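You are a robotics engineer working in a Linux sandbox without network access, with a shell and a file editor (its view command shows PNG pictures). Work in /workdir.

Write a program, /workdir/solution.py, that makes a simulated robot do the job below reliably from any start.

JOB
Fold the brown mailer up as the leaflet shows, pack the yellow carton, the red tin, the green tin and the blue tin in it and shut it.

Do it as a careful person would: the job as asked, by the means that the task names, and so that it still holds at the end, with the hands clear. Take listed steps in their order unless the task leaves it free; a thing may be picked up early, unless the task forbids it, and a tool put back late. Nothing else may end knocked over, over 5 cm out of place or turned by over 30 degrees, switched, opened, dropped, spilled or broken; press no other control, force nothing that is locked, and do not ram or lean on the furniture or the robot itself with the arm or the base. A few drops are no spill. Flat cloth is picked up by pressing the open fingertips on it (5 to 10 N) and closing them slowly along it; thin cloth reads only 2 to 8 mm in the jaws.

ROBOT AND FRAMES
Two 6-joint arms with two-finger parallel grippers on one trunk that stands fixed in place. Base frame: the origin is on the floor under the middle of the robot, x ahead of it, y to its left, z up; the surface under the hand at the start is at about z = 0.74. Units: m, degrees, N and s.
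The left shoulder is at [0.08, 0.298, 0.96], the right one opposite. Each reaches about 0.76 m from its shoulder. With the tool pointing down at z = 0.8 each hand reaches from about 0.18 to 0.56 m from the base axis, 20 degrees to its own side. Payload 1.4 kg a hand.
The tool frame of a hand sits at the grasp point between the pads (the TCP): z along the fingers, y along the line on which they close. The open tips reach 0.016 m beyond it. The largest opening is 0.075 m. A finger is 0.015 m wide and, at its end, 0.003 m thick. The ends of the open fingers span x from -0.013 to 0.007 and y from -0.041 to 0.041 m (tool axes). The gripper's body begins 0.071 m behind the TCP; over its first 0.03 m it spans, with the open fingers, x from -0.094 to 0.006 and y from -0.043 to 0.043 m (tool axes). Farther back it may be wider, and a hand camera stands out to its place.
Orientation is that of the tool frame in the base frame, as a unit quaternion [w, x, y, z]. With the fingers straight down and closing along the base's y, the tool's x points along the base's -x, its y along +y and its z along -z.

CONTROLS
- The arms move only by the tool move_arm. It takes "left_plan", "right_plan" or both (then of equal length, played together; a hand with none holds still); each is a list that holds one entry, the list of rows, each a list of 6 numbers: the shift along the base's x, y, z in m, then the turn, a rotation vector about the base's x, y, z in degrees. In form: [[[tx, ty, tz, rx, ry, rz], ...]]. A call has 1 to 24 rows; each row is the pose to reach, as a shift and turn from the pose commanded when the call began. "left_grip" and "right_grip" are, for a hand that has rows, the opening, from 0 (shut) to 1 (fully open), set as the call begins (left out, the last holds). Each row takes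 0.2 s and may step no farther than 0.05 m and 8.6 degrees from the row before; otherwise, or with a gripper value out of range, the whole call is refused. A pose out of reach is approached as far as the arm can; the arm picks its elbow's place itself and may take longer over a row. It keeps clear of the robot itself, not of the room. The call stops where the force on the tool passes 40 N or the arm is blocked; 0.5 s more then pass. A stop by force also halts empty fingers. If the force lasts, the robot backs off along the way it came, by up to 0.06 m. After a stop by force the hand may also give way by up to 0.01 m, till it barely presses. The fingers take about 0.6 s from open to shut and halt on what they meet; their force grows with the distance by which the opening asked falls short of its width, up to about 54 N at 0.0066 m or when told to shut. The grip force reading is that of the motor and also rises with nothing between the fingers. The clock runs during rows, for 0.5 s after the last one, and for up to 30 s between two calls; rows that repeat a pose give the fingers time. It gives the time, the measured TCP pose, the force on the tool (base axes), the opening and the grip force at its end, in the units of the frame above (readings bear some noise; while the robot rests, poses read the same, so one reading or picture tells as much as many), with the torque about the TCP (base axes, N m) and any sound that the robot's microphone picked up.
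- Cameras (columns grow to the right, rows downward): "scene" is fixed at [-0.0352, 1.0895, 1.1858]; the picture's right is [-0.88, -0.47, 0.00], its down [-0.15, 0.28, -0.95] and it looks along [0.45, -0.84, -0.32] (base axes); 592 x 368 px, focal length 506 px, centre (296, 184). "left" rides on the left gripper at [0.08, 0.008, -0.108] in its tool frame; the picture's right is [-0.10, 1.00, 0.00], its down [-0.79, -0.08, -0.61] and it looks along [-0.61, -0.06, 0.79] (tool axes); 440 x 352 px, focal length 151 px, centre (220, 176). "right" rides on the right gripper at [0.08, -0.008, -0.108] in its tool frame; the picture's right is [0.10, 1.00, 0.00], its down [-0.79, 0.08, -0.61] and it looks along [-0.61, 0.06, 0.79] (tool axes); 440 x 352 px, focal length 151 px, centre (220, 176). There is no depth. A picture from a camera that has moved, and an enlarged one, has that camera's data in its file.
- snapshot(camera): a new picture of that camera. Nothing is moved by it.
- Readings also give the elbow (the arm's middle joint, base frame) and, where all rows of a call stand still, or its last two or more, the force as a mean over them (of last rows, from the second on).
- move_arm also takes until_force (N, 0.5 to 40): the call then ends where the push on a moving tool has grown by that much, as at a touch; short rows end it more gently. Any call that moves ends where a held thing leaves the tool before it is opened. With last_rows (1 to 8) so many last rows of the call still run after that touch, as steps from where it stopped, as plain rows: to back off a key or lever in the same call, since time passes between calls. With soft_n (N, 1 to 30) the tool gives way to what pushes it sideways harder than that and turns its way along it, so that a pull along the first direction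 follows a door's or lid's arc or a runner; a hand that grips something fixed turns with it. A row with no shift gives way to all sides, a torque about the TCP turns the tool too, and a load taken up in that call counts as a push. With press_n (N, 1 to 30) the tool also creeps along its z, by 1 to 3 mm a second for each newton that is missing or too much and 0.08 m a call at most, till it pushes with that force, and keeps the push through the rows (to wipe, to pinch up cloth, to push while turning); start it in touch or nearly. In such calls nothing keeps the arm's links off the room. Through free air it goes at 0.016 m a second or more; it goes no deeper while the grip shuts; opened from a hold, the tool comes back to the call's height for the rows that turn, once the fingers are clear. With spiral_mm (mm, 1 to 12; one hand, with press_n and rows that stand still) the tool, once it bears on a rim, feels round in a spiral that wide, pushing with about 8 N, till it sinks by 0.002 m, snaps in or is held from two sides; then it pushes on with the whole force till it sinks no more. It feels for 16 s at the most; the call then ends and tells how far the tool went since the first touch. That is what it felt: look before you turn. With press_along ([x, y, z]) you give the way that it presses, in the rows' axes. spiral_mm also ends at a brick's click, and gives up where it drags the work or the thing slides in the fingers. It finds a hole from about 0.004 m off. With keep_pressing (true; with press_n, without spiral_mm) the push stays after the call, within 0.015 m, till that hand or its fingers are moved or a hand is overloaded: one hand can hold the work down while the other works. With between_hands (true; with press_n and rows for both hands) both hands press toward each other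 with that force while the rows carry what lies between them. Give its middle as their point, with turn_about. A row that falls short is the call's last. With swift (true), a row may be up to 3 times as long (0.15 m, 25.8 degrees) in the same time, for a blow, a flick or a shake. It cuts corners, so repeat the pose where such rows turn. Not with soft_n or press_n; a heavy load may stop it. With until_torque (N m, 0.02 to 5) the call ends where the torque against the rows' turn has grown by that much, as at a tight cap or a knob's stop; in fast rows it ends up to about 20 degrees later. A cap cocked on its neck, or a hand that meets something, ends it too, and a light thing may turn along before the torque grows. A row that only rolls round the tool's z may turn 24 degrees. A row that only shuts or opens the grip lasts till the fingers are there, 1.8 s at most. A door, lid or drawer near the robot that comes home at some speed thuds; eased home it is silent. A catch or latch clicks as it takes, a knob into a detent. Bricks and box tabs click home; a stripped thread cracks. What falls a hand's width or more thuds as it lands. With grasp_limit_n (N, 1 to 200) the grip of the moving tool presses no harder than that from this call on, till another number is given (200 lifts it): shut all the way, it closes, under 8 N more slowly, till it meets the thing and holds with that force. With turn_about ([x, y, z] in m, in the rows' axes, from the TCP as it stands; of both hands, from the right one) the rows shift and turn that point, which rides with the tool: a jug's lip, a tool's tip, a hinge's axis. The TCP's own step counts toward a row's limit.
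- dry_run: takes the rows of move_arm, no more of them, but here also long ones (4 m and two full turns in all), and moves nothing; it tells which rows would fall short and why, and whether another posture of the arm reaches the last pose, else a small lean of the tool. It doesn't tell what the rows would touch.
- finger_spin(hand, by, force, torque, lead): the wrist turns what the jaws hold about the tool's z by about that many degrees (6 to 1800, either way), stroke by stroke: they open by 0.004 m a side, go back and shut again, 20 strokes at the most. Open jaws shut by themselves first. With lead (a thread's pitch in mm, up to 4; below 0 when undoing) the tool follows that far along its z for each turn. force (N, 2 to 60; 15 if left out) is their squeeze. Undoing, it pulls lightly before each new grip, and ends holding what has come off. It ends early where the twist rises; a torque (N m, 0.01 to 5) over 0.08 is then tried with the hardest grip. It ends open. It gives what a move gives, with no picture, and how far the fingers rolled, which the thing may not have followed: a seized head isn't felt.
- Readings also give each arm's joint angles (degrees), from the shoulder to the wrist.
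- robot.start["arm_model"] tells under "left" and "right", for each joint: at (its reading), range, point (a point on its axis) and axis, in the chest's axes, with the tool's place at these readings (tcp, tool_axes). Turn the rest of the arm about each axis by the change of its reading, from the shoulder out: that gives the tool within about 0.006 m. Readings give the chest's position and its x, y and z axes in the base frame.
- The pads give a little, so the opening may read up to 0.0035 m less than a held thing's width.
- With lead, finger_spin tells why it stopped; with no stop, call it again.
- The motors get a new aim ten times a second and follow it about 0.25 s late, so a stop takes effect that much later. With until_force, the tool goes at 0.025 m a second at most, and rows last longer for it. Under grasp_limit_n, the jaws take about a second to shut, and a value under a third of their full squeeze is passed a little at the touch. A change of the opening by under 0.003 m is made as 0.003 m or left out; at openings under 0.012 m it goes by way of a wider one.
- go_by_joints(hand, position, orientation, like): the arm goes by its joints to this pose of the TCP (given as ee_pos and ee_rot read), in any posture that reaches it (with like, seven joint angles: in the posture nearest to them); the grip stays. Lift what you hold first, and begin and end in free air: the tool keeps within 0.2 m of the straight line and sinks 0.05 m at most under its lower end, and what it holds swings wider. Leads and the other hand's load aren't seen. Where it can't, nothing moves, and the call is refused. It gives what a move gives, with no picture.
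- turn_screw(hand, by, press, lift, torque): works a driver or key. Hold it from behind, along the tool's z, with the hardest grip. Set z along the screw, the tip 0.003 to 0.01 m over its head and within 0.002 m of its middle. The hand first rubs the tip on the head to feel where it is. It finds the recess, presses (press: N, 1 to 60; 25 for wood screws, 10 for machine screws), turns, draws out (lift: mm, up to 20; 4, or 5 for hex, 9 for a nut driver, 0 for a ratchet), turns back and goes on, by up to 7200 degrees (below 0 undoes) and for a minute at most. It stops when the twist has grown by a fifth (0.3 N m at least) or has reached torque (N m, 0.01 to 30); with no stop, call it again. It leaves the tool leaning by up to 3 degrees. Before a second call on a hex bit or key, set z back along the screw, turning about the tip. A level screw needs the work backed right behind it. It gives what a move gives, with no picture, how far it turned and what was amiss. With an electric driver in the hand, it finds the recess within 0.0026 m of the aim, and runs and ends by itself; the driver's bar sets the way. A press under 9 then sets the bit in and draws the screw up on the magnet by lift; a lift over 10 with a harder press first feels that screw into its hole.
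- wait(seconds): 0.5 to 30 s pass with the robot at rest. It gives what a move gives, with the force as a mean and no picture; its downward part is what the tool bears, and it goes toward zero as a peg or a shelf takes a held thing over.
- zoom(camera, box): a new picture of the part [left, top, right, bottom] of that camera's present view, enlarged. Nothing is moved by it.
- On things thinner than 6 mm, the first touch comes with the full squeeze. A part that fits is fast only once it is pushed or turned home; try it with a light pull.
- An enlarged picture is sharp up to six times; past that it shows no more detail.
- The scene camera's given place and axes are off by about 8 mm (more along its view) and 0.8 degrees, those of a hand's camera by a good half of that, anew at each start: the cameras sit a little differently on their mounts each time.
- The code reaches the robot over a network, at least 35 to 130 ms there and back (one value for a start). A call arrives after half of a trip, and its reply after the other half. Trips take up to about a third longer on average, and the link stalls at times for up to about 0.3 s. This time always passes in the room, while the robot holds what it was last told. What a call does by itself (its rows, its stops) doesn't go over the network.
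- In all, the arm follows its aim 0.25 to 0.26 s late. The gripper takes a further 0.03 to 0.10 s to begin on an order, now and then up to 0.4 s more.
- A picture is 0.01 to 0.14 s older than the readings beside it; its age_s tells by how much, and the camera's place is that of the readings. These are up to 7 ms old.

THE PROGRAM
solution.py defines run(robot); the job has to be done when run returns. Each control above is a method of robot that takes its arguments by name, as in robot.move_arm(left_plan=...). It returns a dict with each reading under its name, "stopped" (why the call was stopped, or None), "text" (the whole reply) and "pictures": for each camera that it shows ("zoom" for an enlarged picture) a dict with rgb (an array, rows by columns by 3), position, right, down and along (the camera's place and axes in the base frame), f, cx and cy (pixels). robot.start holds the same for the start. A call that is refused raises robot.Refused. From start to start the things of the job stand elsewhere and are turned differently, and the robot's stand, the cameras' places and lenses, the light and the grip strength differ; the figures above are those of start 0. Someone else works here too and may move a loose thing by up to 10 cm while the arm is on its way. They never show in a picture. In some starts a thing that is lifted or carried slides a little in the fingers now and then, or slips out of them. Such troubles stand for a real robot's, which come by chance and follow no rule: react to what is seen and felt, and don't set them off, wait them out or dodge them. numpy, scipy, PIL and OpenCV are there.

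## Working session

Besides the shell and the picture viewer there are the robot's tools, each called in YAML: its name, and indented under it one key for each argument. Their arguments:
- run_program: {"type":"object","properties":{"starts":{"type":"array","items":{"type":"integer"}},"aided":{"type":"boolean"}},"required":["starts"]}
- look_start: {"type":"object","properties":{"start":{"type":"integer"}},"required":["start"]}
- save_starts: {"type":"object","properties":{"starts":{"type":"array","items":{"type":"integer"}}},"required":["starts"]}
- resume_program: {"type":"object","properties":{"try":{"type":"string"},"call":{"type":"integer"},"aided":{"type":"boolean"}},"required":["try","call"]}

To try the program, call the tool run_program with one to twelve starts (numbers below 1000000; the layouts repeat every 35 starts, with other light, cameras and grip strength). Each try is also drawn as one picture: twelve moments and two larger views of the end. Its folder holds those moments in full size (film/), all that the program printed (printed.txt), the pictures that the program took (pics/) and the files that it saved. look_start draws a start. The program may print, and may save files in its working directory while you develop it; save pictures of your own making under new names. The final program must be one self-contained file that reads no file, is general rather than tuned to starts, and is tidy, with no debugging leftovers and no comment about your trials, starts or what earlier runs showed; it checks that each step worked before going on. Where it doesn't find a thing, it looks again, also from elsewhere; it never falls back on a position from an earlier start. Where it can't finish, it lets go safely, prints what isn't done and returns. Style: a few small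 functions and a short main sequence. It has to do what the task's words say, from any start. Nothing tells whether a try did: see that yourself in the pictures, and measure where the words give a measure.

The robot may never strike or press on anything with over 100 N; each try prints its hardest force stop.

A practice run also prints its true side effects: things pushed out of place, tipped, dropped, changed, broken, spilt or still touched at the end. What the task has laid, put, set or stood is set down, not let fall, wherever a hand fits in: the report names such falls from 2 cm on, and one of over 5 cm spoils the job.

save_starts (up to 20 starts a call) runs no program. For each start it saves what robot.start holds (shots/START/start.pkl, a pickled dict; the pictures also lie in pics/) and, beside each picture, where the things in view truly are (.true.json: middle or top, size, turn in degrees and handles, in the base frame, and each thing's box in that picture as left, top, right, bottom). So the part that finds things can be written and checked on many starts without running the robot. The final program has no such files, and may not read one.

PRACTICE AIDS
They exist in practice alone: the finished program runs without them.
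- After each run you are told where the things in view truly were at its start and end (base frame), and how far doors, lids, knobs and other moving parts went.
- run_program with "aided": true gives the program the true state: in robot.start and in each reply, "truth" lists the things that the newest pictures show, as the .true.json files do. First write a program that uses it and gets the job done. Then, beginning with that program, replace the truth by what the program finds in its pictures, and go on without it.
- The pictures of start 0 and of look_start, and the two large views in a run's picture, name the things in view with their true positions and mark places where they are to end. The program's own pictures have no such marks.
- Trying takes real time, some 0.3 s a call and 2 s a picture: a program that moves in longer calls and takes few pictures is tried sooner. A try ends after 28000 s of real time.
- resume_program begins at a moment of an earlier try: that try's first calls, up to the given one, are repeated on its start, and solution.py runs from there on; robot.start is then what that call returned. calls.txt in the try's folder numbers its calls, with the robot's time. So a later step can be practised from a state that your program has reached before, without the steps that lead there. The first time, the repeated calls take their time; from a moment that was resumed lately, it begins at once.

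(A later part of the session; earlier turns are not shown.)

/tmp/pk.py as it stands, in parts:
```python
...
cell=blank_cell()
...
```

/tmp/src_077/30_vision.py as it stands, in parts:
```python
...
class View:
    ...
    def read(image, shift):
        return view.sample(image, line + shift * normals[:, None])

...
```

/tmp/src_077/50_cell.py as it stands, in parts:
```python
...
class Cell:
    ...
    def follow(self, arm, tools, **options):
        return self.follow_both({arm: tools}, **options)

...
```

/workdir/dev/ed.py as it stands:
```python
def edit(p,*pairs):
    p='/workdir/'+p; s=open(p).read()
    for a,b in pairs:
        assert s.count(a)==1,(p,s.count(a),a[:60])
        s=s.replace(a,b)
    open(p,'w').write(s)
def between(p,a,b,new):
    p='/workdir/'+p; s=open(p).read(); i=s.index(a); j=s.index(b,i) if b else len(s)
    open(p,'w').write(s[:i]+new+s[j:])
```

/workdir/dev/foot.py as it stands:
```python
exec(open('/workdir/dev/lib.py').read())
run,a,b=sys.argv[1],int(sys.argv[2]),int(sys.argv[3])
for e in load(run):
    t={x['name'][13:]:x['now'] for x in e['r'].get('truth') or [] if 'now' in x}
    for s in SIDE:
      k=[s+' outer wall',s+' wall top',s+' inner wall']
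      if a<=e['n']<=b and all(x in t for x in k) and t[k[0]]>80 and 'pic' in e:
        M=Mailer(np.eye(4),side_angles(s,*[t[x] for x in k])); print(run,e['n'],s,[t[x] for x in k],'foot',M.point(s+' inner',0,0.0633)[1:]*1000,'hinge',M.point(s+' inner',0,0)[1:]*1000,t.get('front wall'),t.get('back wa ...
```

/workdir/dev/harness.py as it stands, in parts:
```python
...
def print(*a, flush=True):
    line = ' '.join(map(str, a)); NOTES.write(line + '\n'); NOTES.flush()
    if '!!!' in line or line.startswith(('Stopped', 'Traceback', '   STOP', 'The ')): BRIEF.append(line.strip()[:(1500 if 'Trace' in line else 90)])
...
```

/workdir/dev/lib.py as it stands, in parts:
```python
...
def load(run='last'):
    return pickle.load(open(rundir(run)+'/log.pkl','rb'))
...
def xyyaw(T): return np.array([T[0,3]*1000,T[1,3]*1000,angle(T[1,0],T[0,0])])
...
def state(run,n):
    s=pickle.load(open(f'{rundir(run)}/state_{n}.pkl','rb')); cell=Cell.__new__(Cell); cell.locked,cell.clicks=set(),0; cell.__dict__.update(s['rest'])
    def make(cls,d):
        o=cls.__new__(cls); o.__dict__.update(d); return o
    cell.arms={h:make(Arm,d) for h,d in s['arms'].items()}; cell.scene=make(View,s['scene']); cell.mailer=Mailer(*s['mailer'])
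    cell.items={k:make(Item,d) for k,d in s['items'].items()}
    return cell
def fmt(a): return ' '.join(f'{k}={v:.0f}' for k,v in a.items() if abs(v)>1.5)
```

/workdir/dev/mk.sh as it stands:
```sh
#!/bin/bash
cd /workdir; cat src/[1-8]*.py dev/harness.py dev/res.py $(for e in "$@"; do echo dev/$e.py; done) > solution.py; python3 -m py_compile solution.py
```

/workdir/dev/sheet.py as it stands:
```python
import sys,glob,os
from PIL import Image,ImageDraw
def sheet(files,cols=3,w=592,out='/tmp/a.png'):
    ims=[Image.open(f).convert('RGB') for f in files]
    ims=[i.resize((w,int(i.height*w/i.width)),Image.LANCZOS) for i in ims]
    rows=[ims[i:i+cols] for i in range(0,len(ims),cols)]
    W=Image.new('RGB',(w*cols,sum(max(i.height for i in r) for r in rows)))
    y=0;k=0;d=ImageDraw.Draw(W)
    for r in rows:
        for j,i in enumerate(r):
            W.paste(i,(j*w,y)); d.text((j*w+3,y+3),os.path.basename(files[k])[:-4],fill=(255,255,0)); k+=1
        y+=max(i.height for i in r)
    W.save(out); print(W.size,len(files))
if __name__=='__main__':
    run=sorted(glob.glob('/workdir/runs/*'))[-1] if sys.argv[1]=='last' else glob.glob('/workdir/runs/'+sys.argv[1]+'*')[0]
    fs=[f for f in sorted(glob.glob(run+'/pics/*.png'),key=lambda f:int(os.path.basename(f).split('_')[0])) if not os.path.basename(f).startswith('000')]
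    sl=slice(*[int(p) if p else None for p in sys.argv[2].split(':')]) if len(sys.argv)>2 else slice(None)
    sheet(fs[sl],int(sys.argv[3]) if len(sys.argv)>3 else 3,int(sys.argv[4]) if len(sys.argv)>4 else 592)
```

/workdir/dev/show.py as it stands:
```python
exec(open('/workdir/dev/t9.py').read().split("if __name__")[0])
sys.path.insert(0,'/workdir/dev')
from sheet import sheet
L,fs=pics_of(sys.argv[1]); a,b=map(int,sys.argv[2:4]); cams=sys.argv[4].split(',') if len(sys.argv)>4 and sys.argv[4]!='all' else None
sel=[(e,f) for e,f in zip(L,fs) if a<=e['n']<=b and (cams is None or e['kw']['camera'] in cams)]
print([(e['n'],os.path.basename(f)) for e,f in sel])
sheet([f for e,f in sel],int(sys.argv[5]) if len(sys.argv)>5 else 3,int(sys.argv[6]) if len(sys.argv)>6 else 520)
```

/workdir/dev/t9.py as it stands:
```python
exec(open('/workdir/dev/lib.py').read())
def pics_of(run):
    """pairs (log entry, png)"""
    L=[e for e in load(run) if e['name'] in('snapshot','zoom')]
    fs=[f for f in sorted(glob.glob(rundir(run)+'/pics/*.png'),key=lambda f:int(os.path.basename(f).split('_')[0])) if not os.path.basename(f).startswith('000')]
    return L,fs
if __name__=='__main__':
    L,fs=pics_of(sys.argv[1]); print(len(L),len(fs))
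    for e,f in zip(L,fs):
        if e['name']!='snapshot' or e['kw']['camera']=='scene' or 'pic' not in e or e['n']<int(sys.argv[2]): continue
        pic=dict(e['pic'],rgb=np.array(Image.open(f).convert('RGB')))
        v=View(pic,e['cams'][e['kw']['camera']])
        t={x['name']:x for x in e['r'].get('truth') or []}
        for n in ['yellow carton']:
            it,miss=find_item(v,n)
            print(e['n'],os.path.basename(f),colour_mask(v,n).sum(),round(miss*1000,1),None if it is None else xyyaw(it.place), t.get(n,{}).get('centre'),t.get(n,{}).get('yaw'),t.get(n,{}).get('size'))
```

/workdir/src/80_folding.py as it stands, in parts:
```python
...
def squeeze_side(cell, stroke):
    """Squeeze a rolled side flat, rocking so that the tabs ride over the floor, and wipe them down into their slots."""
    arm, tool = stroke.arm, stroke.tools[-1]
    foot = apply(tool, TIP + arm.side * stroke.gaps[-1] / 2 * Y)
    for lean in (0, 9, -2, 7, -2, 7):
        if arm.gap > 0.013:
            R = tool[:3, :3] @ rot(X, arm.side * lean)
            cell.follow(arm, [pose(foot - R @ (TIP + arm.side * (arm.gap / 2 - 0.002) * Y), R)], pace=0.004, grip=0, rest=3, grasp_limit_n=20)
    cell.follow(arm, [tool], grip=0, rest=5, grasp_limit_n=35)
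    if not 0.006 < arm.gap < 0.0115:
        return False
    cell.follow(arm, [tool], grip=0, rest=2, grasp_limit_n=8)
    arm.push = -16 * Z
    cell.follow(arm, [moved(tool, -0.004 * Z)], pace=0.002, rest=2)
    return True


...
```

View /tmp/a.png

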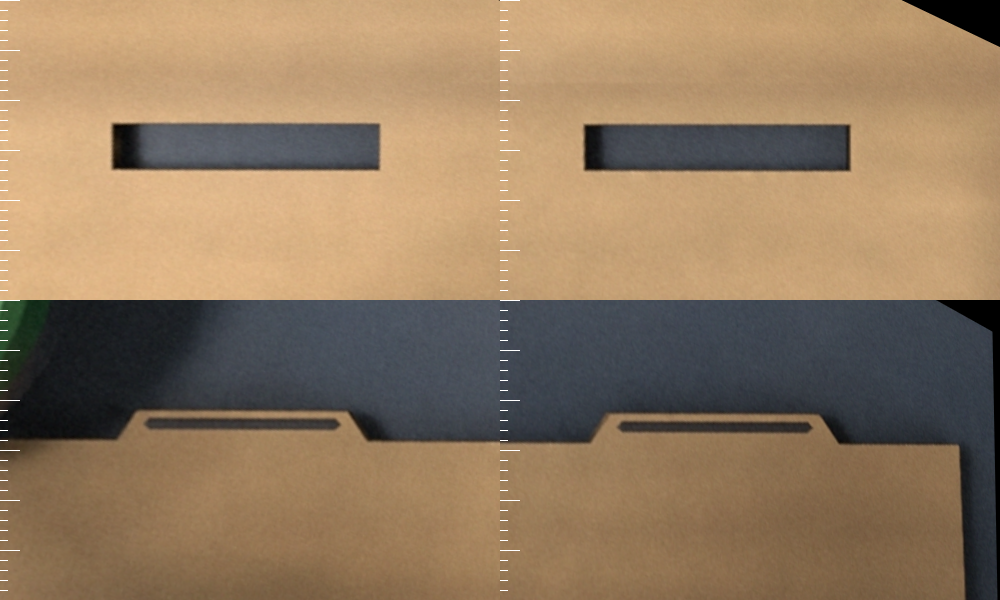

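```bash
cd /workdir && python3 - <<'E'
exec(open('/workdir/dev/lib.py').read())
for e in load('081'):
    if 776<=e['n']<=796 and e['name']=='move_arm': print(e['n'],{k:v for k,v in e['kw'].items() if 'plan' not in k},len(e['kw'].get('left_plan',[[]])[0]),e['r']['t'],e['r']['left_finger_gap'],e['r']['left_gripper_force'],e['r']['left_wrist_force'])
E
```

```text
776 {'grasp_limit_n': 15, 'left_grip': np.float64(0.48744511125795226)} 2 1376.4 0.0366 1.8 [-2.6, 5.5, 4.8]
777 {'grasp_limit_n': 15, 'left_grip': np.float64(0.38019457431763626)} 2 1377.4 0.0281 9.2 [-3.1, 6.6, 5.6]
778 {'grasp_limit_n': 20, 'left_grip': 0.0} 4 1381.3 0.0262 15.5 [-4.1, 5.8, 7.3]
780 {'grasp_limit_n': 20, 'left_grip': 0.0} 6 1383.7 0.0207 13.6 [-0.7, 4.2, 6.0]
782 {'grasp_limit_n': 20, 'left_grip': 0.0} 7 1385.8 0.0211 18.4 [-1.9, 7.1, 6.5]
784 {'grasp_limit_n': 20, 'left_grip': 0.0} 6 1387.9 0.0151 15.3 [-1.9, 3.7, 4.5]
786 {'grasp_limit_n': 20, 'left_grip': 0.0} 6 1389.8 0.0088 34.1 [-0.6, 6.6, 4.9]
788 {'grasp_limit_n': 35, 'left_grip': 0.0} 6 1391.7 0.0087 33.5 [5.0, -2.8, 4.6]
790 {'grasp_limit_n': 8, 'left_grip': 0.0} 3 1393.0 0.0087 32.9 [4.4, -2.9, 3.4]
792 {} 4 1394.5 0.0087 33.1 [-1.8, 1.9, 24.7]
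794 {'grasp_limit_n': 200, 'left_grip': 0.4} 4 1396.0 0.0296 0.0 [0.1, 1.1, -0.5]
795 {} 7 1398.0 0.0296 0.0 [-2.2, 3.1, -0.8]
```

```bash
cd /workdir && cat > /tmp/e.py <<'E'
exec(open('dev/ed.py').read())
edit('src/80_folding.py',("""    cell.follow(arm, [tool], grip=0, rest=2, grasp_limit_n=8)
    arm.push = -16 * Z
""","""    cell.follow(arm, [tool], grip=arm.gap + 0.0005, rest=4, grasp_limit_n=200)
    arm.push = -10 * Z
"""))
E
python3 /tmp/e.py; dev/mk.sh pk e1
cat > dev/last.sh <<'E'
#!/bin/bash
cd /workdir; r=${1:-$(ls runs | tail -1)}; grep -v -E "approach<|rehearsal" runs/$r/notes.txt | cut -c1-${2:-170}
E
chmod +x dev/last.sh
```

```text
(no output)
```

resume_program:
  try: "077_start8"
  call: 753
  aided: true

```text
start 8: the program ran to its end; ended at 1421 s after 60 calls; force stops 0; side effects: none; picture: runs/083_start8/film.png
truly, at the start (base frame, m): brown mailer middle [0.336, 0.009, 0.741], turned -105.0 degrees; yellow carton middle [0.21, -0.316, 0.751], turned -15.0 degrees; brown mailer inside top [0.339, 0.008, 0.743], turned -105.0 degrees; red tin middle [0.228, 0.318, 0.75], turned -8.0 degrees; green tin middle [0.395, 0.379, 0.75], turned 19.0 degrees; blue tin middle [0.453, -0.342, 0.75], turned 34.0 degrees; brown mailer right outer wall middle [0.299, -0.122, 0.741], turned to 0.0 degrees (shut 90.0, open 0.0); brown mailer right wall top middle [0.29, -0.156, 0.741], turned to 0.0 degrees (shut 90.0, open 0.0); brown mailer right back ear middle [0.393, -0.14, 0.741], turned to 0.0 degrees (shut 90.0, open 0.0); brown mailer left front ear middle [0.278, 0.159, 0.741], turned to -0.0 degrees (shut 90.0, open 0.0); brown mailer left outer wall middle [0.372, 0.14, 0.741], turned to 0.0 degrees (shut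 90.0, open 0.0); brown mailer right inner wall middle [0.28, -0.19, 0.741], turned to 0.0 degrees (shut 90.0, open 0.0); brown mailer left wall top middle [0.381, 0.175, 0.741], turned to 0.0 degrees (shut 90.0, open 0.0); brown mailer right front ear middle [0.21, -0.089, 0.741], turned to -0.0 degrees (shut 90.0, open 0.0); brown mailer front wall middle [0.243, 0.035, 0.741], turned to 0.0 degrees (shut 90.0, open 0.0); brown mailer left inner wall middle [0.391, 0.209, 0.741], turned to 0.0 degrees (shut 90.0, open 0.0)
truly, at the end (base frame, m): brown mailer middle [0.397, -0.104, 0.741], turned -90.0 degrees; yellow carton middle [0.363, -0.505, 0.751], turned -89.0 degrees; brown mailer inside top [0.401, -0.104, 0.743], turned -90.0 degrees; red tin middle [0.228, 0.318, 0.75], turned -8.0 degrees; green tin middle [0.395, 0.379, 0.75], turned 19.0 degrees; blue tin middle [0.479, -0.507, 0.75], turned 27.0 degrees; brown mailer left lid wing middle [0.466, 0.012, 0.87], turned to 0.1 degrees (shut 90.0, open 0.0); brown mailer right lid wing middle [0.465, -0.221, 0.87], turned to 2.2 degrees (shut 90.0, open 0.0); brown mailer right inner wall middle [0.396, -0.31, 0.752], turned to 18.9 degrees (shut 90.0, open 0.0); brown mailer tuck flap middle [0.471, -0.104, 0.96], turned to -1.4 degrees (shut 90.0, open 0.0); brown mailer right wall top middle [0.396, -0.276, 0.742], turned to 0.6 degrees (shut 90.0, open 0.0); brown mailer left wall top middle [0.397, -0.004, 0.806], turned to 93.0 degrees (shut 90.0, open 0.0); brown mailer right back ear middle [0.433, -0.205, 0.774], turned to 88.0 degrees (shut 90.0, open 0.0); brown mailer right front ear middle [0.36, -0.205, 0.774], turned to 87.7 degrees (shut 90.0, open 0.0); brown mailer right outer wall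 middle [0.396, -0.24, 0.741], turned to -0.0 degrees (shut 90.0, open 0.0); brown mailer lid middle [0.466, -0.104, 0.869], turned to -0.8 degrees (shut 90.0, open 0.0)
truly, parts that move: brown mailer right outer wall turns from 90 (shut) to 0 (open) degrees: 0 at the start, 0 to 0 on the way, -0 at the end; brown mailer right wall top turns from 90 (shut) to 0 (open) degrees: 0 at the start, 0 to 0.6 on the way, 0.6 at the end; brown mailer right back ear turns from 90 (shut) to 0 (open) degrees: 0 at the start, 0 to 88 on the way, 88 at the end; brown mailer left front ear turns from 90 (shut) to 0 (open) degrees: -0 at the start, -0 to 90.1 on the way, 89.5 at the end; brown mailer left outer wall turns from 90 (shut) to 0 (open) degrees: 0 at the start, 0 to 90.4 on the way, 89.6 at the end; brown mailer right inner wall turns from 90 (shut) to 0 (open) degrees: 0 at the start, 0 to 18.9 on the way, 18.9 at the end; brown mailer left wall top turns from 90 (shut) to 0 (open) degrees: 0 at the start, 0 to 97.1 on the way, 93 at the end; brown mailer right front ear turns from 90 (shut) to 0 (open) degrees: -0 at the start, -0 to 87.7 on the way, 87.7 at the end
end 813 real 65 cpu 5
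```

```bash
cd /workdir && r=$(ls runs | tail -1); dev/last.sh | tail -12; python3 dev/foot.py $r 786 900 | cut -c1-100; grep -E "squeeze|press_down<roll" runs/$r/trace.txt | cut -c1-90 | tail -8
```

```text
   [782] peek squeeze_side gap 22.3: [ 404. -102.    0.  741.    0.] LFE=90 LI=85 LO=90 LT=81 LBE=90 RFE=88 front=86 RBE=88 back=86
   [784] peek squeeze_side gap 16.7: [ 404. -102.    0.  741.    0.] LFE=90 LO=89 LI=97 LT=75 LBE=90 RFE=88 front=86 RBE=88 back=86
   [786] peek squeeze_side gap 13.8: [ 404. -102.    0.  741.    0.] LFE=90 LO=90 LI=107 LT=69 LBE=90 RFE=88 front=86 RBE=88 back=86
   [788] peek squeeze_side gap 11.7: [ 404. -102.    1.  741.    0.] LFE=90 LO=90 LI=109 LT=69 LBE=90 RFE=88 front=86 RBE=88 back=86
   [790] peek squeeze_side gap 8.7: [ 404. -102.    1.  741.    0.] LFE=90 LO=90 LI=107 LT=73 LBE=90 RFE=88 front=85 RBE=88 back=86
   [792] peek squeeze_side gap 9.5: [ 404. -102.    1.  741.    0.] LFE=90 LO=90 LI=102 LT=78 LBE=90 RFE=88 front=85 RBE=88 back=86
   SOUND 793 heard: click, click squeeze_side<roll_side<do
   [794] peek squeeze_side gap 9.5: [ 404. -102.    1.  741.    0.] LFE=90 LO=90 LI=99 LT=81 LBE=90 RFE=88 front=85 RBE=88 back=87
   [797] after roll_side: [ 404. -102.    1.  741.    0.] LT=81 LFE=90 LI=99 LO=90 RFE=88 front=85 RBE=88 back=87 LBE=90
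   [806] after roll_side: [ 404. -102.    1.  741.    0.] LT=93 RFE=88 front=86 RBE=88 back=88 LFE=90 LI=86 LO=90
   [813] inspect<do [ 384.9 -114.3   -1.4] err [-12.1 -10.3  -1.4] n708 s0.003 front=86 back=88 LFE=90 LBE=90 LW=-0(0) LO=90 LT=90(93) LI=90 RW=2(2)
== end 813 real 65 waited 60 cpu 5
083_start8 786 left [90.4, 68.9, 107.0] foot [92.21  5.77] hinge [96.29 68.94] 85.5 85.7
083_start8 788 left [89.8, 68.8, 109.2] foot [94.57  5.76] hinge [97.   69.02] 85.5 85.7
083_start8 790 left [90.0, 72.8, 107.3] foot [96.72  5.24] hinge [96.61 68.54] 85.4 85.7
083_start8 792 left [89.7, 77.8, 102.3] foot [96.58  4.69] hinge [96.8  67.99] 85.4 85.7
083_start8 794 left [89.7, 80.8, 99.4] foot [96.63  4.34] hinge [96.74 67.64] 85.4 86.8
083_start8 797 left [89.6, 80.7, 98.6] foot [95.64  4.37] hinge [96.85 67.66] 85.4 87.2
083_start8 806 left [89.6, 93.0, 86.3] foot [95.55  2.9 ] hinge [96.76 66.19] 85.5 88.0
787 l n6 tip[-20.9 101.2   9.4] miss[3.8 1.1 0.2] F[ 2.4 -5.2  5.5] gap 11.7 lead[ 0.1  0.
789 l n7 tip[-22.6 100.5   9.1] miss[2.1 0.7 0.5] F[-2.3  5.2  3. ] gap 8.7 lead[ 0.1  0.3
791 l n5 tip[-25.8 100.7   7.6] miss[-0.8  0.9 -0.9] F[1.3 0.3 2.4] gap 9.5 lead[ 0.1  0.3
793 l n4 tip[-27.6 101.9   1.8] miss[-2.4  2.1 -2.7] F[-3.9  3.3 11. ] gap 9.5 lead[ 0.1  
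801 l n6 tip[-27.3  98.8  69.4] miss[-2.3  0.9  0.5] F[-0.3  0.3  3.1] gap 0.0 lead[ 0.2 -
802 l n2 tip[-27.7  98.5  68.6] miss[-2.7  0.5 -1.3] F[ 2.8 -1.6  7.4] gap 0.0 lead[ 0.2 -
803 l n2 tip[-27.4  99.1  66.7] miss[-2.3  1.1 -1.9] F[ 2.6 -3.3 14.5] gap 0.0 lead[ 0.2 -
804 l n2 tip[-28.4  99.1  65. ] miss[-3.3  1.1 -3.6] F[-0.1  0.6 18.9] gap 0.0 lead[ 0.2 -
```

```bash
cd /workdir && cat > /tmp/e.py <<'E'
exec(open('dev/ed.py').read())
edit('src/80_folding.py',("""    for lean in (0, 9, -2, 7, -2, 7):
        if arm.gap > 0.013:
""","""    for lean in (0, 9, -2, 8, -2, 7, -2, 6):
        if arm.gap > 0.0115:
"""),("rest=3, grasp_limit_n=20)","rest=3, grasp_limit_n=28)"),("rest=5, grasp_limit_n=35)","rest=5, grasp_limit_n=40)"),("if not 0.006 < arm.gap < 0.0115:","if not 0.006 < arm.gap < 0.0105:"))
E
python3 /tmp/e.py; cat dev/rolls.py; for s in 5 12; do echo; dev/last.sh 077_start$s 230 | awk '/raise the left side/{f=1} f' | head -18; done
```

```text
import sys,re,glob
for d in sorted(sum([glob.glob(f'/workdir/runs/{r}*') for r in sys.argv[2:]],[])):
    L=open(d+'/notes.txt').read().split('\n'); T={int(l.split()[0]):l for l in open(d+'/trace.txt')}; blocks=[]
    for l in L:
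        if l.startswith('=='): blocks.append([l])
        elif blocks: blocks[-1].append(l)
    k=0
    for b in blocks:
        if re.search('raise the|roll over|draw the',b[0]):
            k+=1
            if k>int(sys.argv[1]): break
            S='L' if 'left side' in b[0] else 'R'; g=lambda l,n:(re.findall(r'\b'+n+r'=(-?\d+)',l) or ['?'])[0]; out=[]
            for l in b[1:]:
                if 'earpress' in l: out.append(f"EP[f{g(l,'front')} b{g(l,'back')}]")
                elif 'peek' in l: out.append(f"{g(l,S+'O')}/{g(l,S+'T')}/{g(l,S+'I')}")
                elif 'click' in l: out.append('CLICK'+l.split()[1])
                elif 'STOP' in l: out.append('STOP')
                elif 'NOT DONE' in l: out.append('FAIL')
            pk=[l for l in b if 'peek' in l and 'earpress' not in l]
            if pk: out.append('f'+','.join(g(l,'front') for l in pk[-2:])+' b'+','.join(g(l,'back') for l in pk[-2:])+f" e{g(pk[-1],S+'FE')},{g(pk[-1],S+'BE')}")
            if 'roll' in b[0] and pk:
                n=int(re.findall(r'\[(\d+)\]',pk[-1])[0]); out.append('gap '+','.join(re.findall(r'gap (\S+)',T.get(n+i,'gap ?'))[0] for i in (1,2)))
            print(d.split('/')[-1][:12].replace('start',''),b[0].split()[1],b[0].split()[2][:4],S,*(out[3:] if 'rais' in b[0] else out))

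== 793 raise the left side left -1/3  (real 1180, waited 813)
   STOP 812 stopped in row 3 (right hand): the force on the tool passed its limit at 40 N (the readings are from after the stop); the commande raise_side<do<attempt
   !!! withdraw left Failed('a hand bumped into something')
   [820] inspect<do [397.2 -71.8  -2.7] err [4.2 8.2 2.3] n798 s0.002 LW=-1(0) LO=0 LT=-3 LI=15(14) RFE=89(84) RW=-2(-2)
   !!! NOT DONE raise the left side 820
== 820 draw the end walls upright right 9  (real 1207, waited 837)
   [836] peek earpress gap 41: [390. -78.  -8. 742.   0.] RBE=85 RFE=86 RW=-2 back=92 RI=20 lid=-10 front=92 tuck=-2
   [844] inspect<do [394.1 -69.8  -6. ] err [4.1 8.2 2. ] n830 s0.002 front=90 back=86 LW=-1(0) RW=-2(-2)
== 844 raise the left side left -1/-0  (real 1252, waited 869)
   [863] peek raise_side: [390. -78.  -8. 741.   0.] LI=13 front=92 LT=-2 RFE=86 RBE=81 back=85 LFE=94 LBE=92
   [865] peek raise_side: [390. -78.  -8. 741.   0.] front=92 LI=13 RFE=86 LT=-2 RBE=81 back=85 LFE=94 LBE=92
   [867] peek raise_side: [390. -78.  -8. 741.   0.] front=92 RFE=86 LI=13 LT=-2 LFE=94 RBE=81 back=85 LBE=92
   [869] peek raise_side: [390. -78.  -8. 741.   0.] front=92 RFE=86 LFE=94 LT=-2 LBE=92 RBE=81 back=85 LI=13
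   [871] peek raise_side: [390. -78.  -8. 741.   0.] front=92 LFE=94 RFE=86 LBE=92 RBE=81 back=85 LT=-2
   [873] peek raise_side: [390. -78.  -8. 741.   0.] front=92 LFE=94 RFE=86 LBE=92 RBE=81 back=85 LT=-2
   [875] peek raise_side: [390. -78.  -8. 741.   0.] front=92 LFE=94 RFE=86 LBE=92 RBE=81 back=85 LT=-2
   [877] peek raise_side: [390. -78.  -8. 741.   0.] LFE=94 front=92 RFE=86 LBE=92 RBE=81 back=85 LT=-2
   [879] peek raise_side: [390. -78.  -8. 741.   0.] LFE=94 front=92 RFE=86 LBE=92 RBE=81 back=85 LT=-2

== 708 raise the left side left 6/1  (real 1022, waited 735)
   [725] peek raise_side: [404. -66.   2. 741.   0.] LI=30 RFE=89 LT=2 front=92 RBE=89 back=83 LO=4 LFE=88
   [727] peek raise_side: [404. -66.   2. 741.   0.] LI=43 RFE=89 LT=6 front=91 RBE=89 back=83 LO=14 LFE=88
   [729] peek raise_side: [404. -66.   2. 741.   0.] LI=57 RFE=89 LT=11 front=91 RBE=89 back=83 LO=25 LFE=88 LBE=90
   [731] peek raise_side: [404. -66.   2. 741.   0.] LI=58 LT=11 RFE=89 front=91 RBE=89 LO=50 LFE=88 back=83 LBE=90
   [733] peek raise_side: [404. -66.   2. 741.   0.] LI=73 LT=13 RFE=89 LFE=88 LO=60 front=91 RBE=89 back=83 LBE=90
   [735] peek raise_side: [404. -66.   2. 741.   0.] LI=74 LT=11 RFE=89 LFE=89 LO=71 front=91 RBE=89 back=83 LBE=90
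   [737] peek raise_side: [404. -66.   2. 741.   0.] LI=89 LT=12 LFE=89 RFE=89 LO=70 front=91 RBE=89 back=83 LBE=90
   [739] peek raise_side: [404. -66.   2. 741.   0.] LI=103 LT=12 LFE=89 LO=64 RFE=89 front=91 RBE=89 LBE=92 back=83
   [741] peek raise_side: [404. -66.   2. 741.   0.] LI=103 LT=12 LFE=89 LO=68 RFE=89 front=91 RBE=89 back=84 LBE=98
   [743] peek raise_side: [404. -66.   2. 741.   0.] LI=103 LT=11 LFE=89 LO=77 RFE=89 RBE=89 front=91 back=88 LBE=116
   [751] inspect<do [395.5 -70.6   1.3] err [-7.5 -3.6 -0.7] n792 s0.004 LW=2(0) LO=40(42) LT=34(2) LI=30(61) RW=46(40)
Stopped, as there is no room to roll over the left side. Not done: folding the mailer, packing it, shutting it.
   !!! back_off 751 Failed('there is no room to roll over the left side')
== end 753 real 1109 waited 786 cpu 120
```

```bash
cd /workdir && python3 dev/rolls.py 2 077 | grep rais | cut -c1-150; grep -E "^(79[4-9]|80[0-9]|81[0-4]) " runs/077_start5/trace.txt | cut -c1-130; echo; grep -E "^(7[23][0-9]|74[0-5]) " runs/077_start12/trace.txt | cut -c1-130; python3 dev/show.py 077_start12 725 743 scene 4 400
```

```text
077_0 707 rais L 62/6/28 80/5/24 90/5/23 91/14/36 91/36/41 81/75/35 88/75/34 f85,85 b84,85 e89,101
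077_1 741 rais L 61/6/28 80/4/24 90/6/24 91/15/37 91/38/37 88/82/33 88/91/33 f86,86 b84,85 e89,89
077_11 635 rais L 62/6/29 80/4/25 90/7/26 90/17/39 90/38/39 86/80/34 87/88/35 f91,91 b84,86 e90,89
077_12 708 rais L 50/11/58 60/13/73 71/11/74 70/12/89 64/12/103 68/12/103 77/11/103 f91,91 b84,88 e89,116
077_13 733 rais L 62/6/29 79/4/24 90/7/27 90/14/39 90/36/42 82/76/34 90/77/33 f90,90 b85,87 e90,106
077_15 635 rais L 62/6/27 80/5/23 90/6/23 90/14/36 90/41/38 84/80/34 85/81/34 f91,91 b85,85 e92,90
077_16 756 rais L 62/6/28 80/4/24 91/6/23 92/13/33 92/27/39 91/73/34 91/74/34 f82,82 b83,83 e97,98
077_2 860 rais L 58/7/31 78/4/25 90/4/25 90/10/34 90/29/43 82/79/33 83/80/32 f91,91 b85,86 e91,92
077_3 700 rais L 61/6/30 78/5/26 90/4/25 90/12/37 90/36/45 78/74/36 90/75/35 f86,86 b84,88 e90,109
077_5 793 rais L
077_8 711 rais L 61/7/29 81/5/25 90/6/23 90/15/37 90/46/36 86/78/35 90/79/35 f91,91 b83,84 e90,96
794 l n15 tip[-146.1  370.7  222.5] miss[ 1.2 -0.5 -1.5] F[ 2.9 -0.9  2.1] gap 74.6 lead[0. 0. 0. 0. 0. 0.] travel<park<do
795 r n23 tip[ -0.3 -31.5  36.4] miss[-0.4 -1.4 -1. ] F[-0.4 -0.9  2.6] gap 44.9 lead[0. 0. 0. 0. 0. 0.] travel<approach<take
799 r n4 tip[  0.2 -31.8  13.2] miss[ 0.  -1.7 -2.3] F[-2.  -1.   2.3] gap 44.9 lead[0. 0. 0. 0. 0. 0.] approach<take<do
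800 r n2 tip[  0.8 -28.9  15.2] miss[ 0.9  0.9 -0.4] F[ 1.9  1.3 -1. ] gap 44.9 lead[ 0.1 -0.3 -0.4  0.8 -0.4 -0.4] settle<approac
801 r n2 tip[  0.8 -28.7  16. ] miss[0.8 1.2 0.5] F[ 2.4  0.6 -2.7] gap 44.9 lead[ 0.1 -0.5 -0.2  1.  -0.  -0.1] settle<approach<t
802 r n2 tip[ -0.7 -30.4  15.3] miss[-0.7 -0.4 -0.2] F[ 3.1  1.7 -2.3] gap 44.9 lead[-0.  -0.5 -0.2  1.2 -0.1  0.2] settle<approac
803 r n4 tip[ -3.8 -32.9   6.7] miss[-3.8 -2.6  0.3] F[-1.3 -0.7  4.5] gap 44.9 lead[-0.  -0.5 -0.2  1.2 -0.1  0.2] press_down<tak
804 r n2 tip[ -3.6 -33.9   5.5] miss[-3.6 -3.6 -1.9] F[-2.6 -0.2  8.6] gap 44.9 lead[-0.  -0.5 -0.2  1.2 -0.1  0.2] press_down<tak
805 r n2 tip[ -3.7 -34.8   4.2] miss[-3.8 -4.4 -1.1] F[-4.1 -1.5 20.6] gap 44.6 lead[-0.  -0.5 -0.2  1.2 -0.1  0.2] press_down<tak
806 r n2 tip[ -5.1 -35.4   3. ] miss[-5.3 -5.  -2.4] F[-5.1 -2.  25.6] gap 44.6 lead[-0.  -0.5 -0.2  1.2 -0.1  0.2] press_down<tak
807 l n14 tip[-24.7 245.6  22.5] miss[-0.3  2.7 -2.7] F[-0.9  2.4  3.4] gap 0.0 lead[0. 0. 0. 0. 0. 0.] travel<approach<raise_side
808 l n3 tip[-25.3 247.5  10.6] miss[ 0.1  3.2 -2.6] F[-3.7  2.2  2.2] gap 0.0 lead[0. 0. 0. 0. 0. 0.] approach<raise_side<do
809 l n2 tip[-25.1 247.3   9.9] miss[ 0.1  2.9 -3.3] F[-1.3  3.8  1.5] gap 0.0 lead[ 0.1 -0.3  0.6 -0.9 -0.6  0.5] settle<approach
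810 l n2 tip[-25.  247.3  10. ] miss[ 0.2  2.9 -3.2] F[ 1.7  5.  -0.9] gap 0.0 lead[ 0.1 -0.4  0.6 -0.8 -0.9  0.7] settle<approach
811 l n2 tip[-25.  247.3  10. ] miss[ 0.2  2.9 -3.2] F[ 1.7  4.6 -0.5] gap 0.0 lead[ 0.1 -0.4  0.6 -0.7 -1.1  0.7] settle<approach
813 r n2 tip[ -4.6 -36.1   2.9] miss[-4.8 -5.6 -2.4] F[-0.4 -2.4 21.2] gap 44.9 lead[-0.  -0.5 -0.2  1.2 -0.1  0.2] raise_side<do<
813 l n4 tip[-24.7 246.7   7.2] miss[ 1.   0.1 -0.4] F[-2.3 -0.7  2.2] gap 0.0 lead[0. 0. 0. 0. 0. 0.] raise_side<do<attempt
814 l n5 tip[-24.1 284.7  36.6] miss[ 0.4 -1.2 -1.6] F[-0.5 -0.8 -2.6] gap 0.0 lead[0. 0. 0. 0. 0. 0.] let_go<withdraw<do

720 r n2 tip[ -6.9 -33.7   1.3] miss[-6.7 -3.8 -4. ] F[-1.8 -4.4 27.2] gap 44.9 lead[ 0.1  0.2  0.3 -0.8 -0.  -0. ] press_down<tak
721 l n14 tip[-26.1 242.1  35.8] miss[-2.   0.5  0.4] F[-2.8 -0.5  1.4] gap 0.0 lead[0. 0. 0. 0. 0. 0.] travel<approach<raise_side
722 l n4 tip[-25.6 242.7  13.3] miss[-0.5  0.2 -0. ] F[-2.5 -1.9  1.9] gap 0.0 lead[0. 0. 0. 0. 0. 0.] approach<raise_side<do
723 l n4 tip[-24.2 223.5   5.4] miss[0.7 1.  0.1] F[0.1 1.  1.2] gap 0.0 lead[0. 0. 0. 0. 0. 0.] raise_side<do<attempt
724 l n5 tip[-25.7 219.9  32.1] miss[-0.8  1.8 -1.4] F[ 2.1  1.1 -3. ] gap 0.0 lead[0. 0. 0. 0. 0. 0.] shove<raise_side<do
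726 l n6 tip[-25.3 197.1  61.7] miss[-0.3  0.1 -0.2] F[ 3.4  1.5 -2.4] gap 0.0 lead[ 0.2  0.1 -0.3  0.2 -0.3  0.5] shove<raise_sid
728 l n6 tip[-26.3 168.   80.4] miss[-1.2  0.3 -0.4] F[ 1.2  2.  -2.5] gap 0.0 lead[ 0.2 -0.  -0.2 -0.  -0.2  1. ] shove<raise_sid
730 l n6 tip[-26.2 134.3  86.4] miss[-1.1 -1.6  0.8] F[ 0.3  1.6 -0.5] gap 0.0 lead[ 0.3 -0.2 -0.2 -0.4 -0.1  1. ] shove<raise_sid
732 l n4 tip[-26.1 112.2  84. ] miss[-1.1 -1.4  2. ] F[0.6 2.2 0.9] gap 0.0 lead[ 0.1 -0.1 -0.3 -0.4  0.1  0.4] shove<raise_side<d
734 l n4 tip[-25.7  96.6  83.9] miss[-0.5 -1.5  1.9] F[1.3 1.  0.2] gap 0.0 lead[ 0.   0.3 -0.6  0.1  0.6  0.3] shove<raise_side<d
736 l n2 tip[-26.1  95.1  76. ] miss[-1.2  1.4 -3.3] F[-1.   1.7  4.4] gap 0.0 lead[-0.   0.2 -0.  -0.6  1.1  0.4] shove<raise_sid
738 l n3 tip[-26.7 101.2  68.5] miss[-2.  11.4 -6.4] F[0.4 3.  7.6] gap 0.0 lead[-0.1  0.1 -0.6  0.1  0.4  0.1] shove<raise_side<d
740 l n3 tip[-27.   98.1  67.3] miss[-2.3 11.4 -1.4] F[-2.2  2.6 13.4] gap 0.0 lead[-0.   0.  -0.6 -0.6 -1.1  0.4] shove<raise_sid
742 l n2 tip[-26.   89.3  65.1] miss[-1.1  3.   1.1] F[-0.8  1.8 15.9] gap 0.0 lead[ 0.2  0.2 -0.6 -1.  -1.1  0.6] shove<raise_sid
745 l n11 tip[-25.3 148.9 104.9] miss[ 0.8 -0.4 -0.2] F[ 4.2 -2.7 -0.2] gap 0.0 lead[0. 0. 0. 0. 0. 0.] raise_side<do<attempt
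[(725, '783_zoom.png'), (727, '785_zoom.png'), (729, '787_zoom.png'), (731, '789_zoom.png'), (733, '791_zoom.png'), (735, '793_zoom.png'), (737, '795_zoom.png'), (739, '797_zoom.png'), (741, '799_zoom.png'), (743, '801_zoom.png')]
(1600, 744) 10
```

View /tmp/a.png

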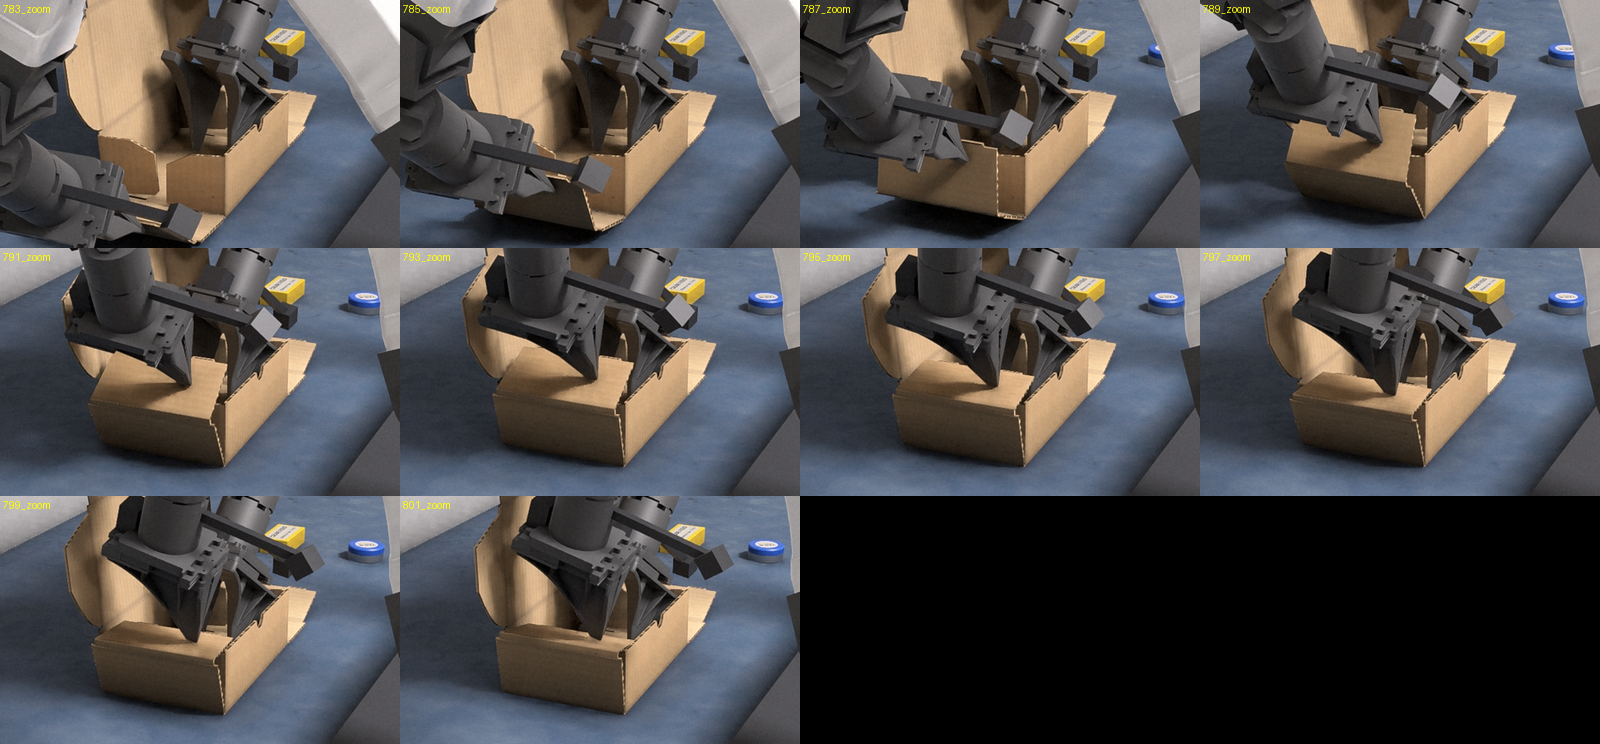

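```bash
cd /workdir && grep -E "^(85[4-9]|86[0-9]) " runs/077_start5/trace.txt | cut -c1-150; dev/last.sh 077_start5 200 | grep -E "learnt|REACH|^     \[|pry up|inner" | head -20;  python3 dev/show.py 077_start5 863 869 scene 4 400
```

```text
854 r n4 tip[-23.5 -32.6   4.5] miss[-3.6 -2.3 -0.5] F[-3.9 -2.9  7.9] gap 74.9 lead[ 0.4 -0.2 -0.1 -0.1  0.8  0.2] press_down<take<do
855 r n2 tip[-23.2 -33.5   4.2] miss[-3.3 -3.  -1.8] F[-2.8 -1.5  9.8] gap 74.9 lead[ 0.4 -0.2 -0.1 -0.1  0.8  0.2] press_down<take<do
856 r n2 tip[-23.7 -33.8   2.9] miss[-3.8 -3.3 -1.2] F[-4.5 -2.5 19.9] gap 74.9 lead[ 0.4 -0.2 -0.1 -0.1  0.8  0.2] press_down<take<do
857 r n2 tip[-24.2 -35.3   2.3] miss[-4.6 -4.7 -1.8] F[-0.9  0.4 24. ] gap 74.9 lead[ 0.4 -0.2 -0.1 -0.1  0.8  0.2] press_down<take<do
858 l n15 tip[-24.1 244.1  35.6] miss[0.4 0.1 0.2] F[-4.2 -1.6  1.9] gap 0.0 lead[0. 0. 0. 0. 0. 0.] travel<approach<raise_side
859 l n4 tip[-24.9 244.4  14.6] miss[ 0.  -0.9  1.2] F[-1.3 -0.2  2.5] gap 0.0 lead[0. 0. 0. 0. 0. 0.] approach<raise_side<do
860 l n2 tip[-24.8 245.   13. ] miss[ 0.1 -0.3 -0.4] F[-3.1 -1.3  3.3] gap 0.0 lead[-0.2  0.3 -0.2  0.2  0.  -0.1] settle<approach<raise_side
861 l n4 tip[-24.8 225.1  10.4] miss[ 0.3 -0.1  4.8] F[3.5 4.3 7.2] gap 0.0 lead[-0.2  0.3 -0.2  0.2  0.  -0.1] raise_side<do<attempt
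862 l n5 tip[-22.7 216.9  31.5] miss[ 2.1 -1.2 -2.4] F[ 1.7  0.4 -2.2] gap 0.0 lead[-0.2  0.3 -0.2  0.2  0.  -0.1] shove<raise_side<do
864 l n6 tip[-26.9 198.1  62.5] miss[-1.7  1.3  0.6] F[ 0.4  0.6 -3.1] gap 0.0 lead[-0.1 -0.5  0.2  0.7  0.9  0.3] shove<raise_side<do
866 l n6 tip[-24.6 167.3  81. ] miss[ 0.3 -0.4  0.1] F[ 4.4  0.7 -1.6] gap 0.0 lead[ 0.1 -0.1 -0.3  0.7  0.9  0.4] shove<raise_side<do
868 l n6 tip[-25.1 136.2  86.2] miss[-0.1  0.3  0.8] F[ 4.7 -0.2 -2.3] gap 0.0 lead[ 0.1 -0.1 -0.3  0.8  0.8  0. ] shove<raise_side<do
   learnt True 48 [336.3 -43.5   1.6] 
     [-1.7  0.1 -0.1  3.6  0.1  1.3  4.4 -2.1 -3.9  0.8 -0.4  0.4 -1.5  1.   0.5 -0.2  0.  -0. ] [2.9 2.2 8.2] 
     [ 1.4 -0.1  0.5 -4.5 -0.7 -5.4 -4.4  2.1 -0.7 -0.6 -0.6  0.3  2.  -1.8  0.1  0.5  0.3 -0.1] [ 1.3 -1.7  1.4]
== 168 pry up the right wing right 4  (real 253, waited 139)
   !!! NOT DONE pry up the right wing 190
== 190 pry up the right wing right 2  (real 271, waited 155)
== 216 pry up the front right 11  (real 296, waited 178)
   !!! NOT DONE pry up the front 241
== 241 pry up the front right 9  (real 320, waited 201)
== 552 pry up the left inner left 7  (real 796, waited 540)
== 578 pry up the right inner right 7  (real 826, waited 567)
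== 890 pry up the left inner right -2  (real 1298, waited 911)
[(863, '924_zoom.png'), (865, '926_zoom.png'), (867, '928_zoom.png'), (869, '930_zoom.png')]
(1600, 248) 4
```

View /tmp/a.png

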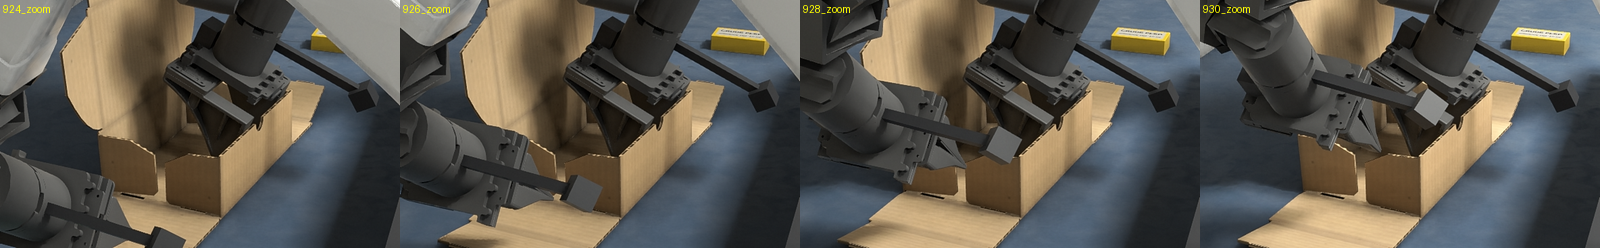

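```bash
cd /workdir && python3 - <<'E'
exec(open('/workdir/dev/lib.py').read())
c=state('077_start5',793); print({k:xyyaw(v.place) for k,v in c.items.items()}, xyyaw(c.mailer.place), xyyaw(c.leaflet), fmt(c.mailer.angles))
for e in load('077_start5'):
    if 806<=e['n']<=814 and e['name']=='move_arm':
        r=e['r']; print(e['n'],[k for k in e['kw']],np.array(e['kw'].get('left_plan',e['kw'].get('right_plan'))[0][-1]).round(4)*[1000,1000,1000,1,1,1],r['left_joint angles'],r['left_ee_pos'],r['left_wrist_force'],r['left_wrist_torque'],r['right_wrist_force'],r['right_ee_pos'], r['left_elbow'],r['right_elbow'])
        if r['stopped']: print(r['stopped'])
E
```

```text
{'red tin': array([265.42, 284.95,  -0.93]), 'green tin': array([417.38, 263.99,   7.4 ]), 'yellow carton': array([ 339.37, -521.7 ,   -0.4 ]), 'blue tin': array([ 461.23, -520.29,   -4.61])} [399.53 -68.65  -2.78] [530.  162.5   0. ] front=86 back=85 lid=-3 left front ear=90 left back ear=90 left inner=16 right front ear=89 right back ear=85 right wing=-2 right inner=21
806 ['right_plan'] [-10.7   -7.8   -6.2   -2.     2.17  -0.28] [6.3, -7.9, 0.0, 113.6, 71.9, 88.9, -52.0] [0.281, 0.3072, 0.9709] [1.1, -0.3, -0.1] [-0.04, 0.06, 0.05] [-5.1, -2.0, 25.6] [0.3795, -0.1243, 0.7488] [0.0439, 0.3021, 1.222] [0.2008, -0.24, 1.188]
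807 ['left_plan', 'left_grip'] [ 101.4  -135.2  -204.6   -49.93   29.58   44.99] [-0.6, 48.8, 0.0, 105.0, 32.0, 36.5, -12.3] [0.3812, 0.1753, 0.7651] [-0.9, 2.4, 3.4] [0.11, 0.0, -0.04] [-5.8, -3.8, 24.6] [0.3795, -0.1243, 0.7488] [0.2789, 0.3018, 1.1341] [0.2008, -0.24, 1.188]
808 ['left_plan'] [ -0.9    1.3  -12.     0.01   0.     0.13] [-0.9, 50.8, 0.0, 104.8, 30.3, 36.6, -12.1] [0.3806, 0.1771, 0.7532] [-3.7, 2.2, 2.2] [0.0, -0.03, -0.02] [-5.5, -1.8, 25.2] [0.3795, -0.1243, 0.7488] [0.2849, 0.3041, 1.1271] [0.2008, -0.24, 1.188]
809 ['left_plan'] [-0.1  -1.6   1.5  -0.53 -0.18  0.29] [-0.9, 50.5, 0.0, 105.6, 29.0, 36.5, -11.8] [0.3808, 0.1768, 0.7526] [-1.3, 3.8, 1.5] [-0.06, -0.06, -0.04] [-5.1, -0.9, 24.2] [0.3795, -0.1243, 0.7488] [0.284, 0.3032, 1.128] [0.2008, -0.24, 1.188]
810 ['left_plan'] [-0.2  -0.8   1.2  -0.35  0.18  0.09] [-0.9, 50.5, 0.0, 105.6, 28.9, 36.5, -11.8] [0.3809, 0.1768, 0.7527] [1.7, 5.0, -0.9] [0.1, 0.02, -0.01] [-5.4, -2.7, 24.6] [0.3795, -0.1243, 0.7488] [0.284, 0.3032, 1.128] [0.2008, -0.24, 1.188]
811 ['left_plan'] [-0.1  -0.3   0.5  -0.15  0.09  0.04] [-0.9, 50.5, 0.0, 105.6, 28.9, 36.5, -11.8] [0.3809, 0.1768, 0.7527] [1.7, 4.6, -0.5] [0.06, 0.01, -0.05] [-4.4, -2.2, 25.2] [0.3796, -0.1243, 0.7488] [0.284, 0.3032, 1.128] [0.2008, -0.24, 1.188]
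812 ['left_plan'] [ -2.1  -20.5   -6.7   -0.23   0.07  -0.1 ] [-0.6, 50.2, 0.0, 106.4, 27.6, 37.3, -10.5] [0.3801, 0.1759, 0.7507] [-4.6, -0.7, 3.1] [0.05, 0.01, -0.02] [-2.9, -1.7, 4.3] [0.3822, -0.1223, 0.7513] [0.283, 0.302, 1.1289] [0.199, -0.2409, 1.1891]
stopped in row 3 (right hand): the force on the tool passed its limit at 40 N (the readings are from after the stop); the commanded pose is now the measured one
813 ['right_plan'] [-25.1  -16.8  -14.7   -4.75   6.68  -0.93] [-0.6, 50.2, 0.0, 106.5, 27.2, 37.3, -10.5] [0.3812, 0.176, 0.7503] [-2.3, -0.7, 2.2] [0.06, 0.02, -0.01] [-0.4, -2.4, 21.2] [0.3799, -0.125, 0.7489] [0.283, 0.302, 1.1289] [0.2009, -0.2401, 1.188]
814 ['left_plan'] [ 4.6  40.9  28.3   0.31 -0.35  0.07] [-6.8, 48.3, 0.0, 102.0, 41.4, 37.5, -20.5] [0.3849, 0.2154, 0.7775] [-0.5, -0.8, -2.6] [-0.01, -0.03, 0.04] [-1.8, -2.2, 20.5] [0.3799, -0.125, 0.7489] [0.275, 0.326, 1.1359] [0.2009, -0.2401, 1.188]
```

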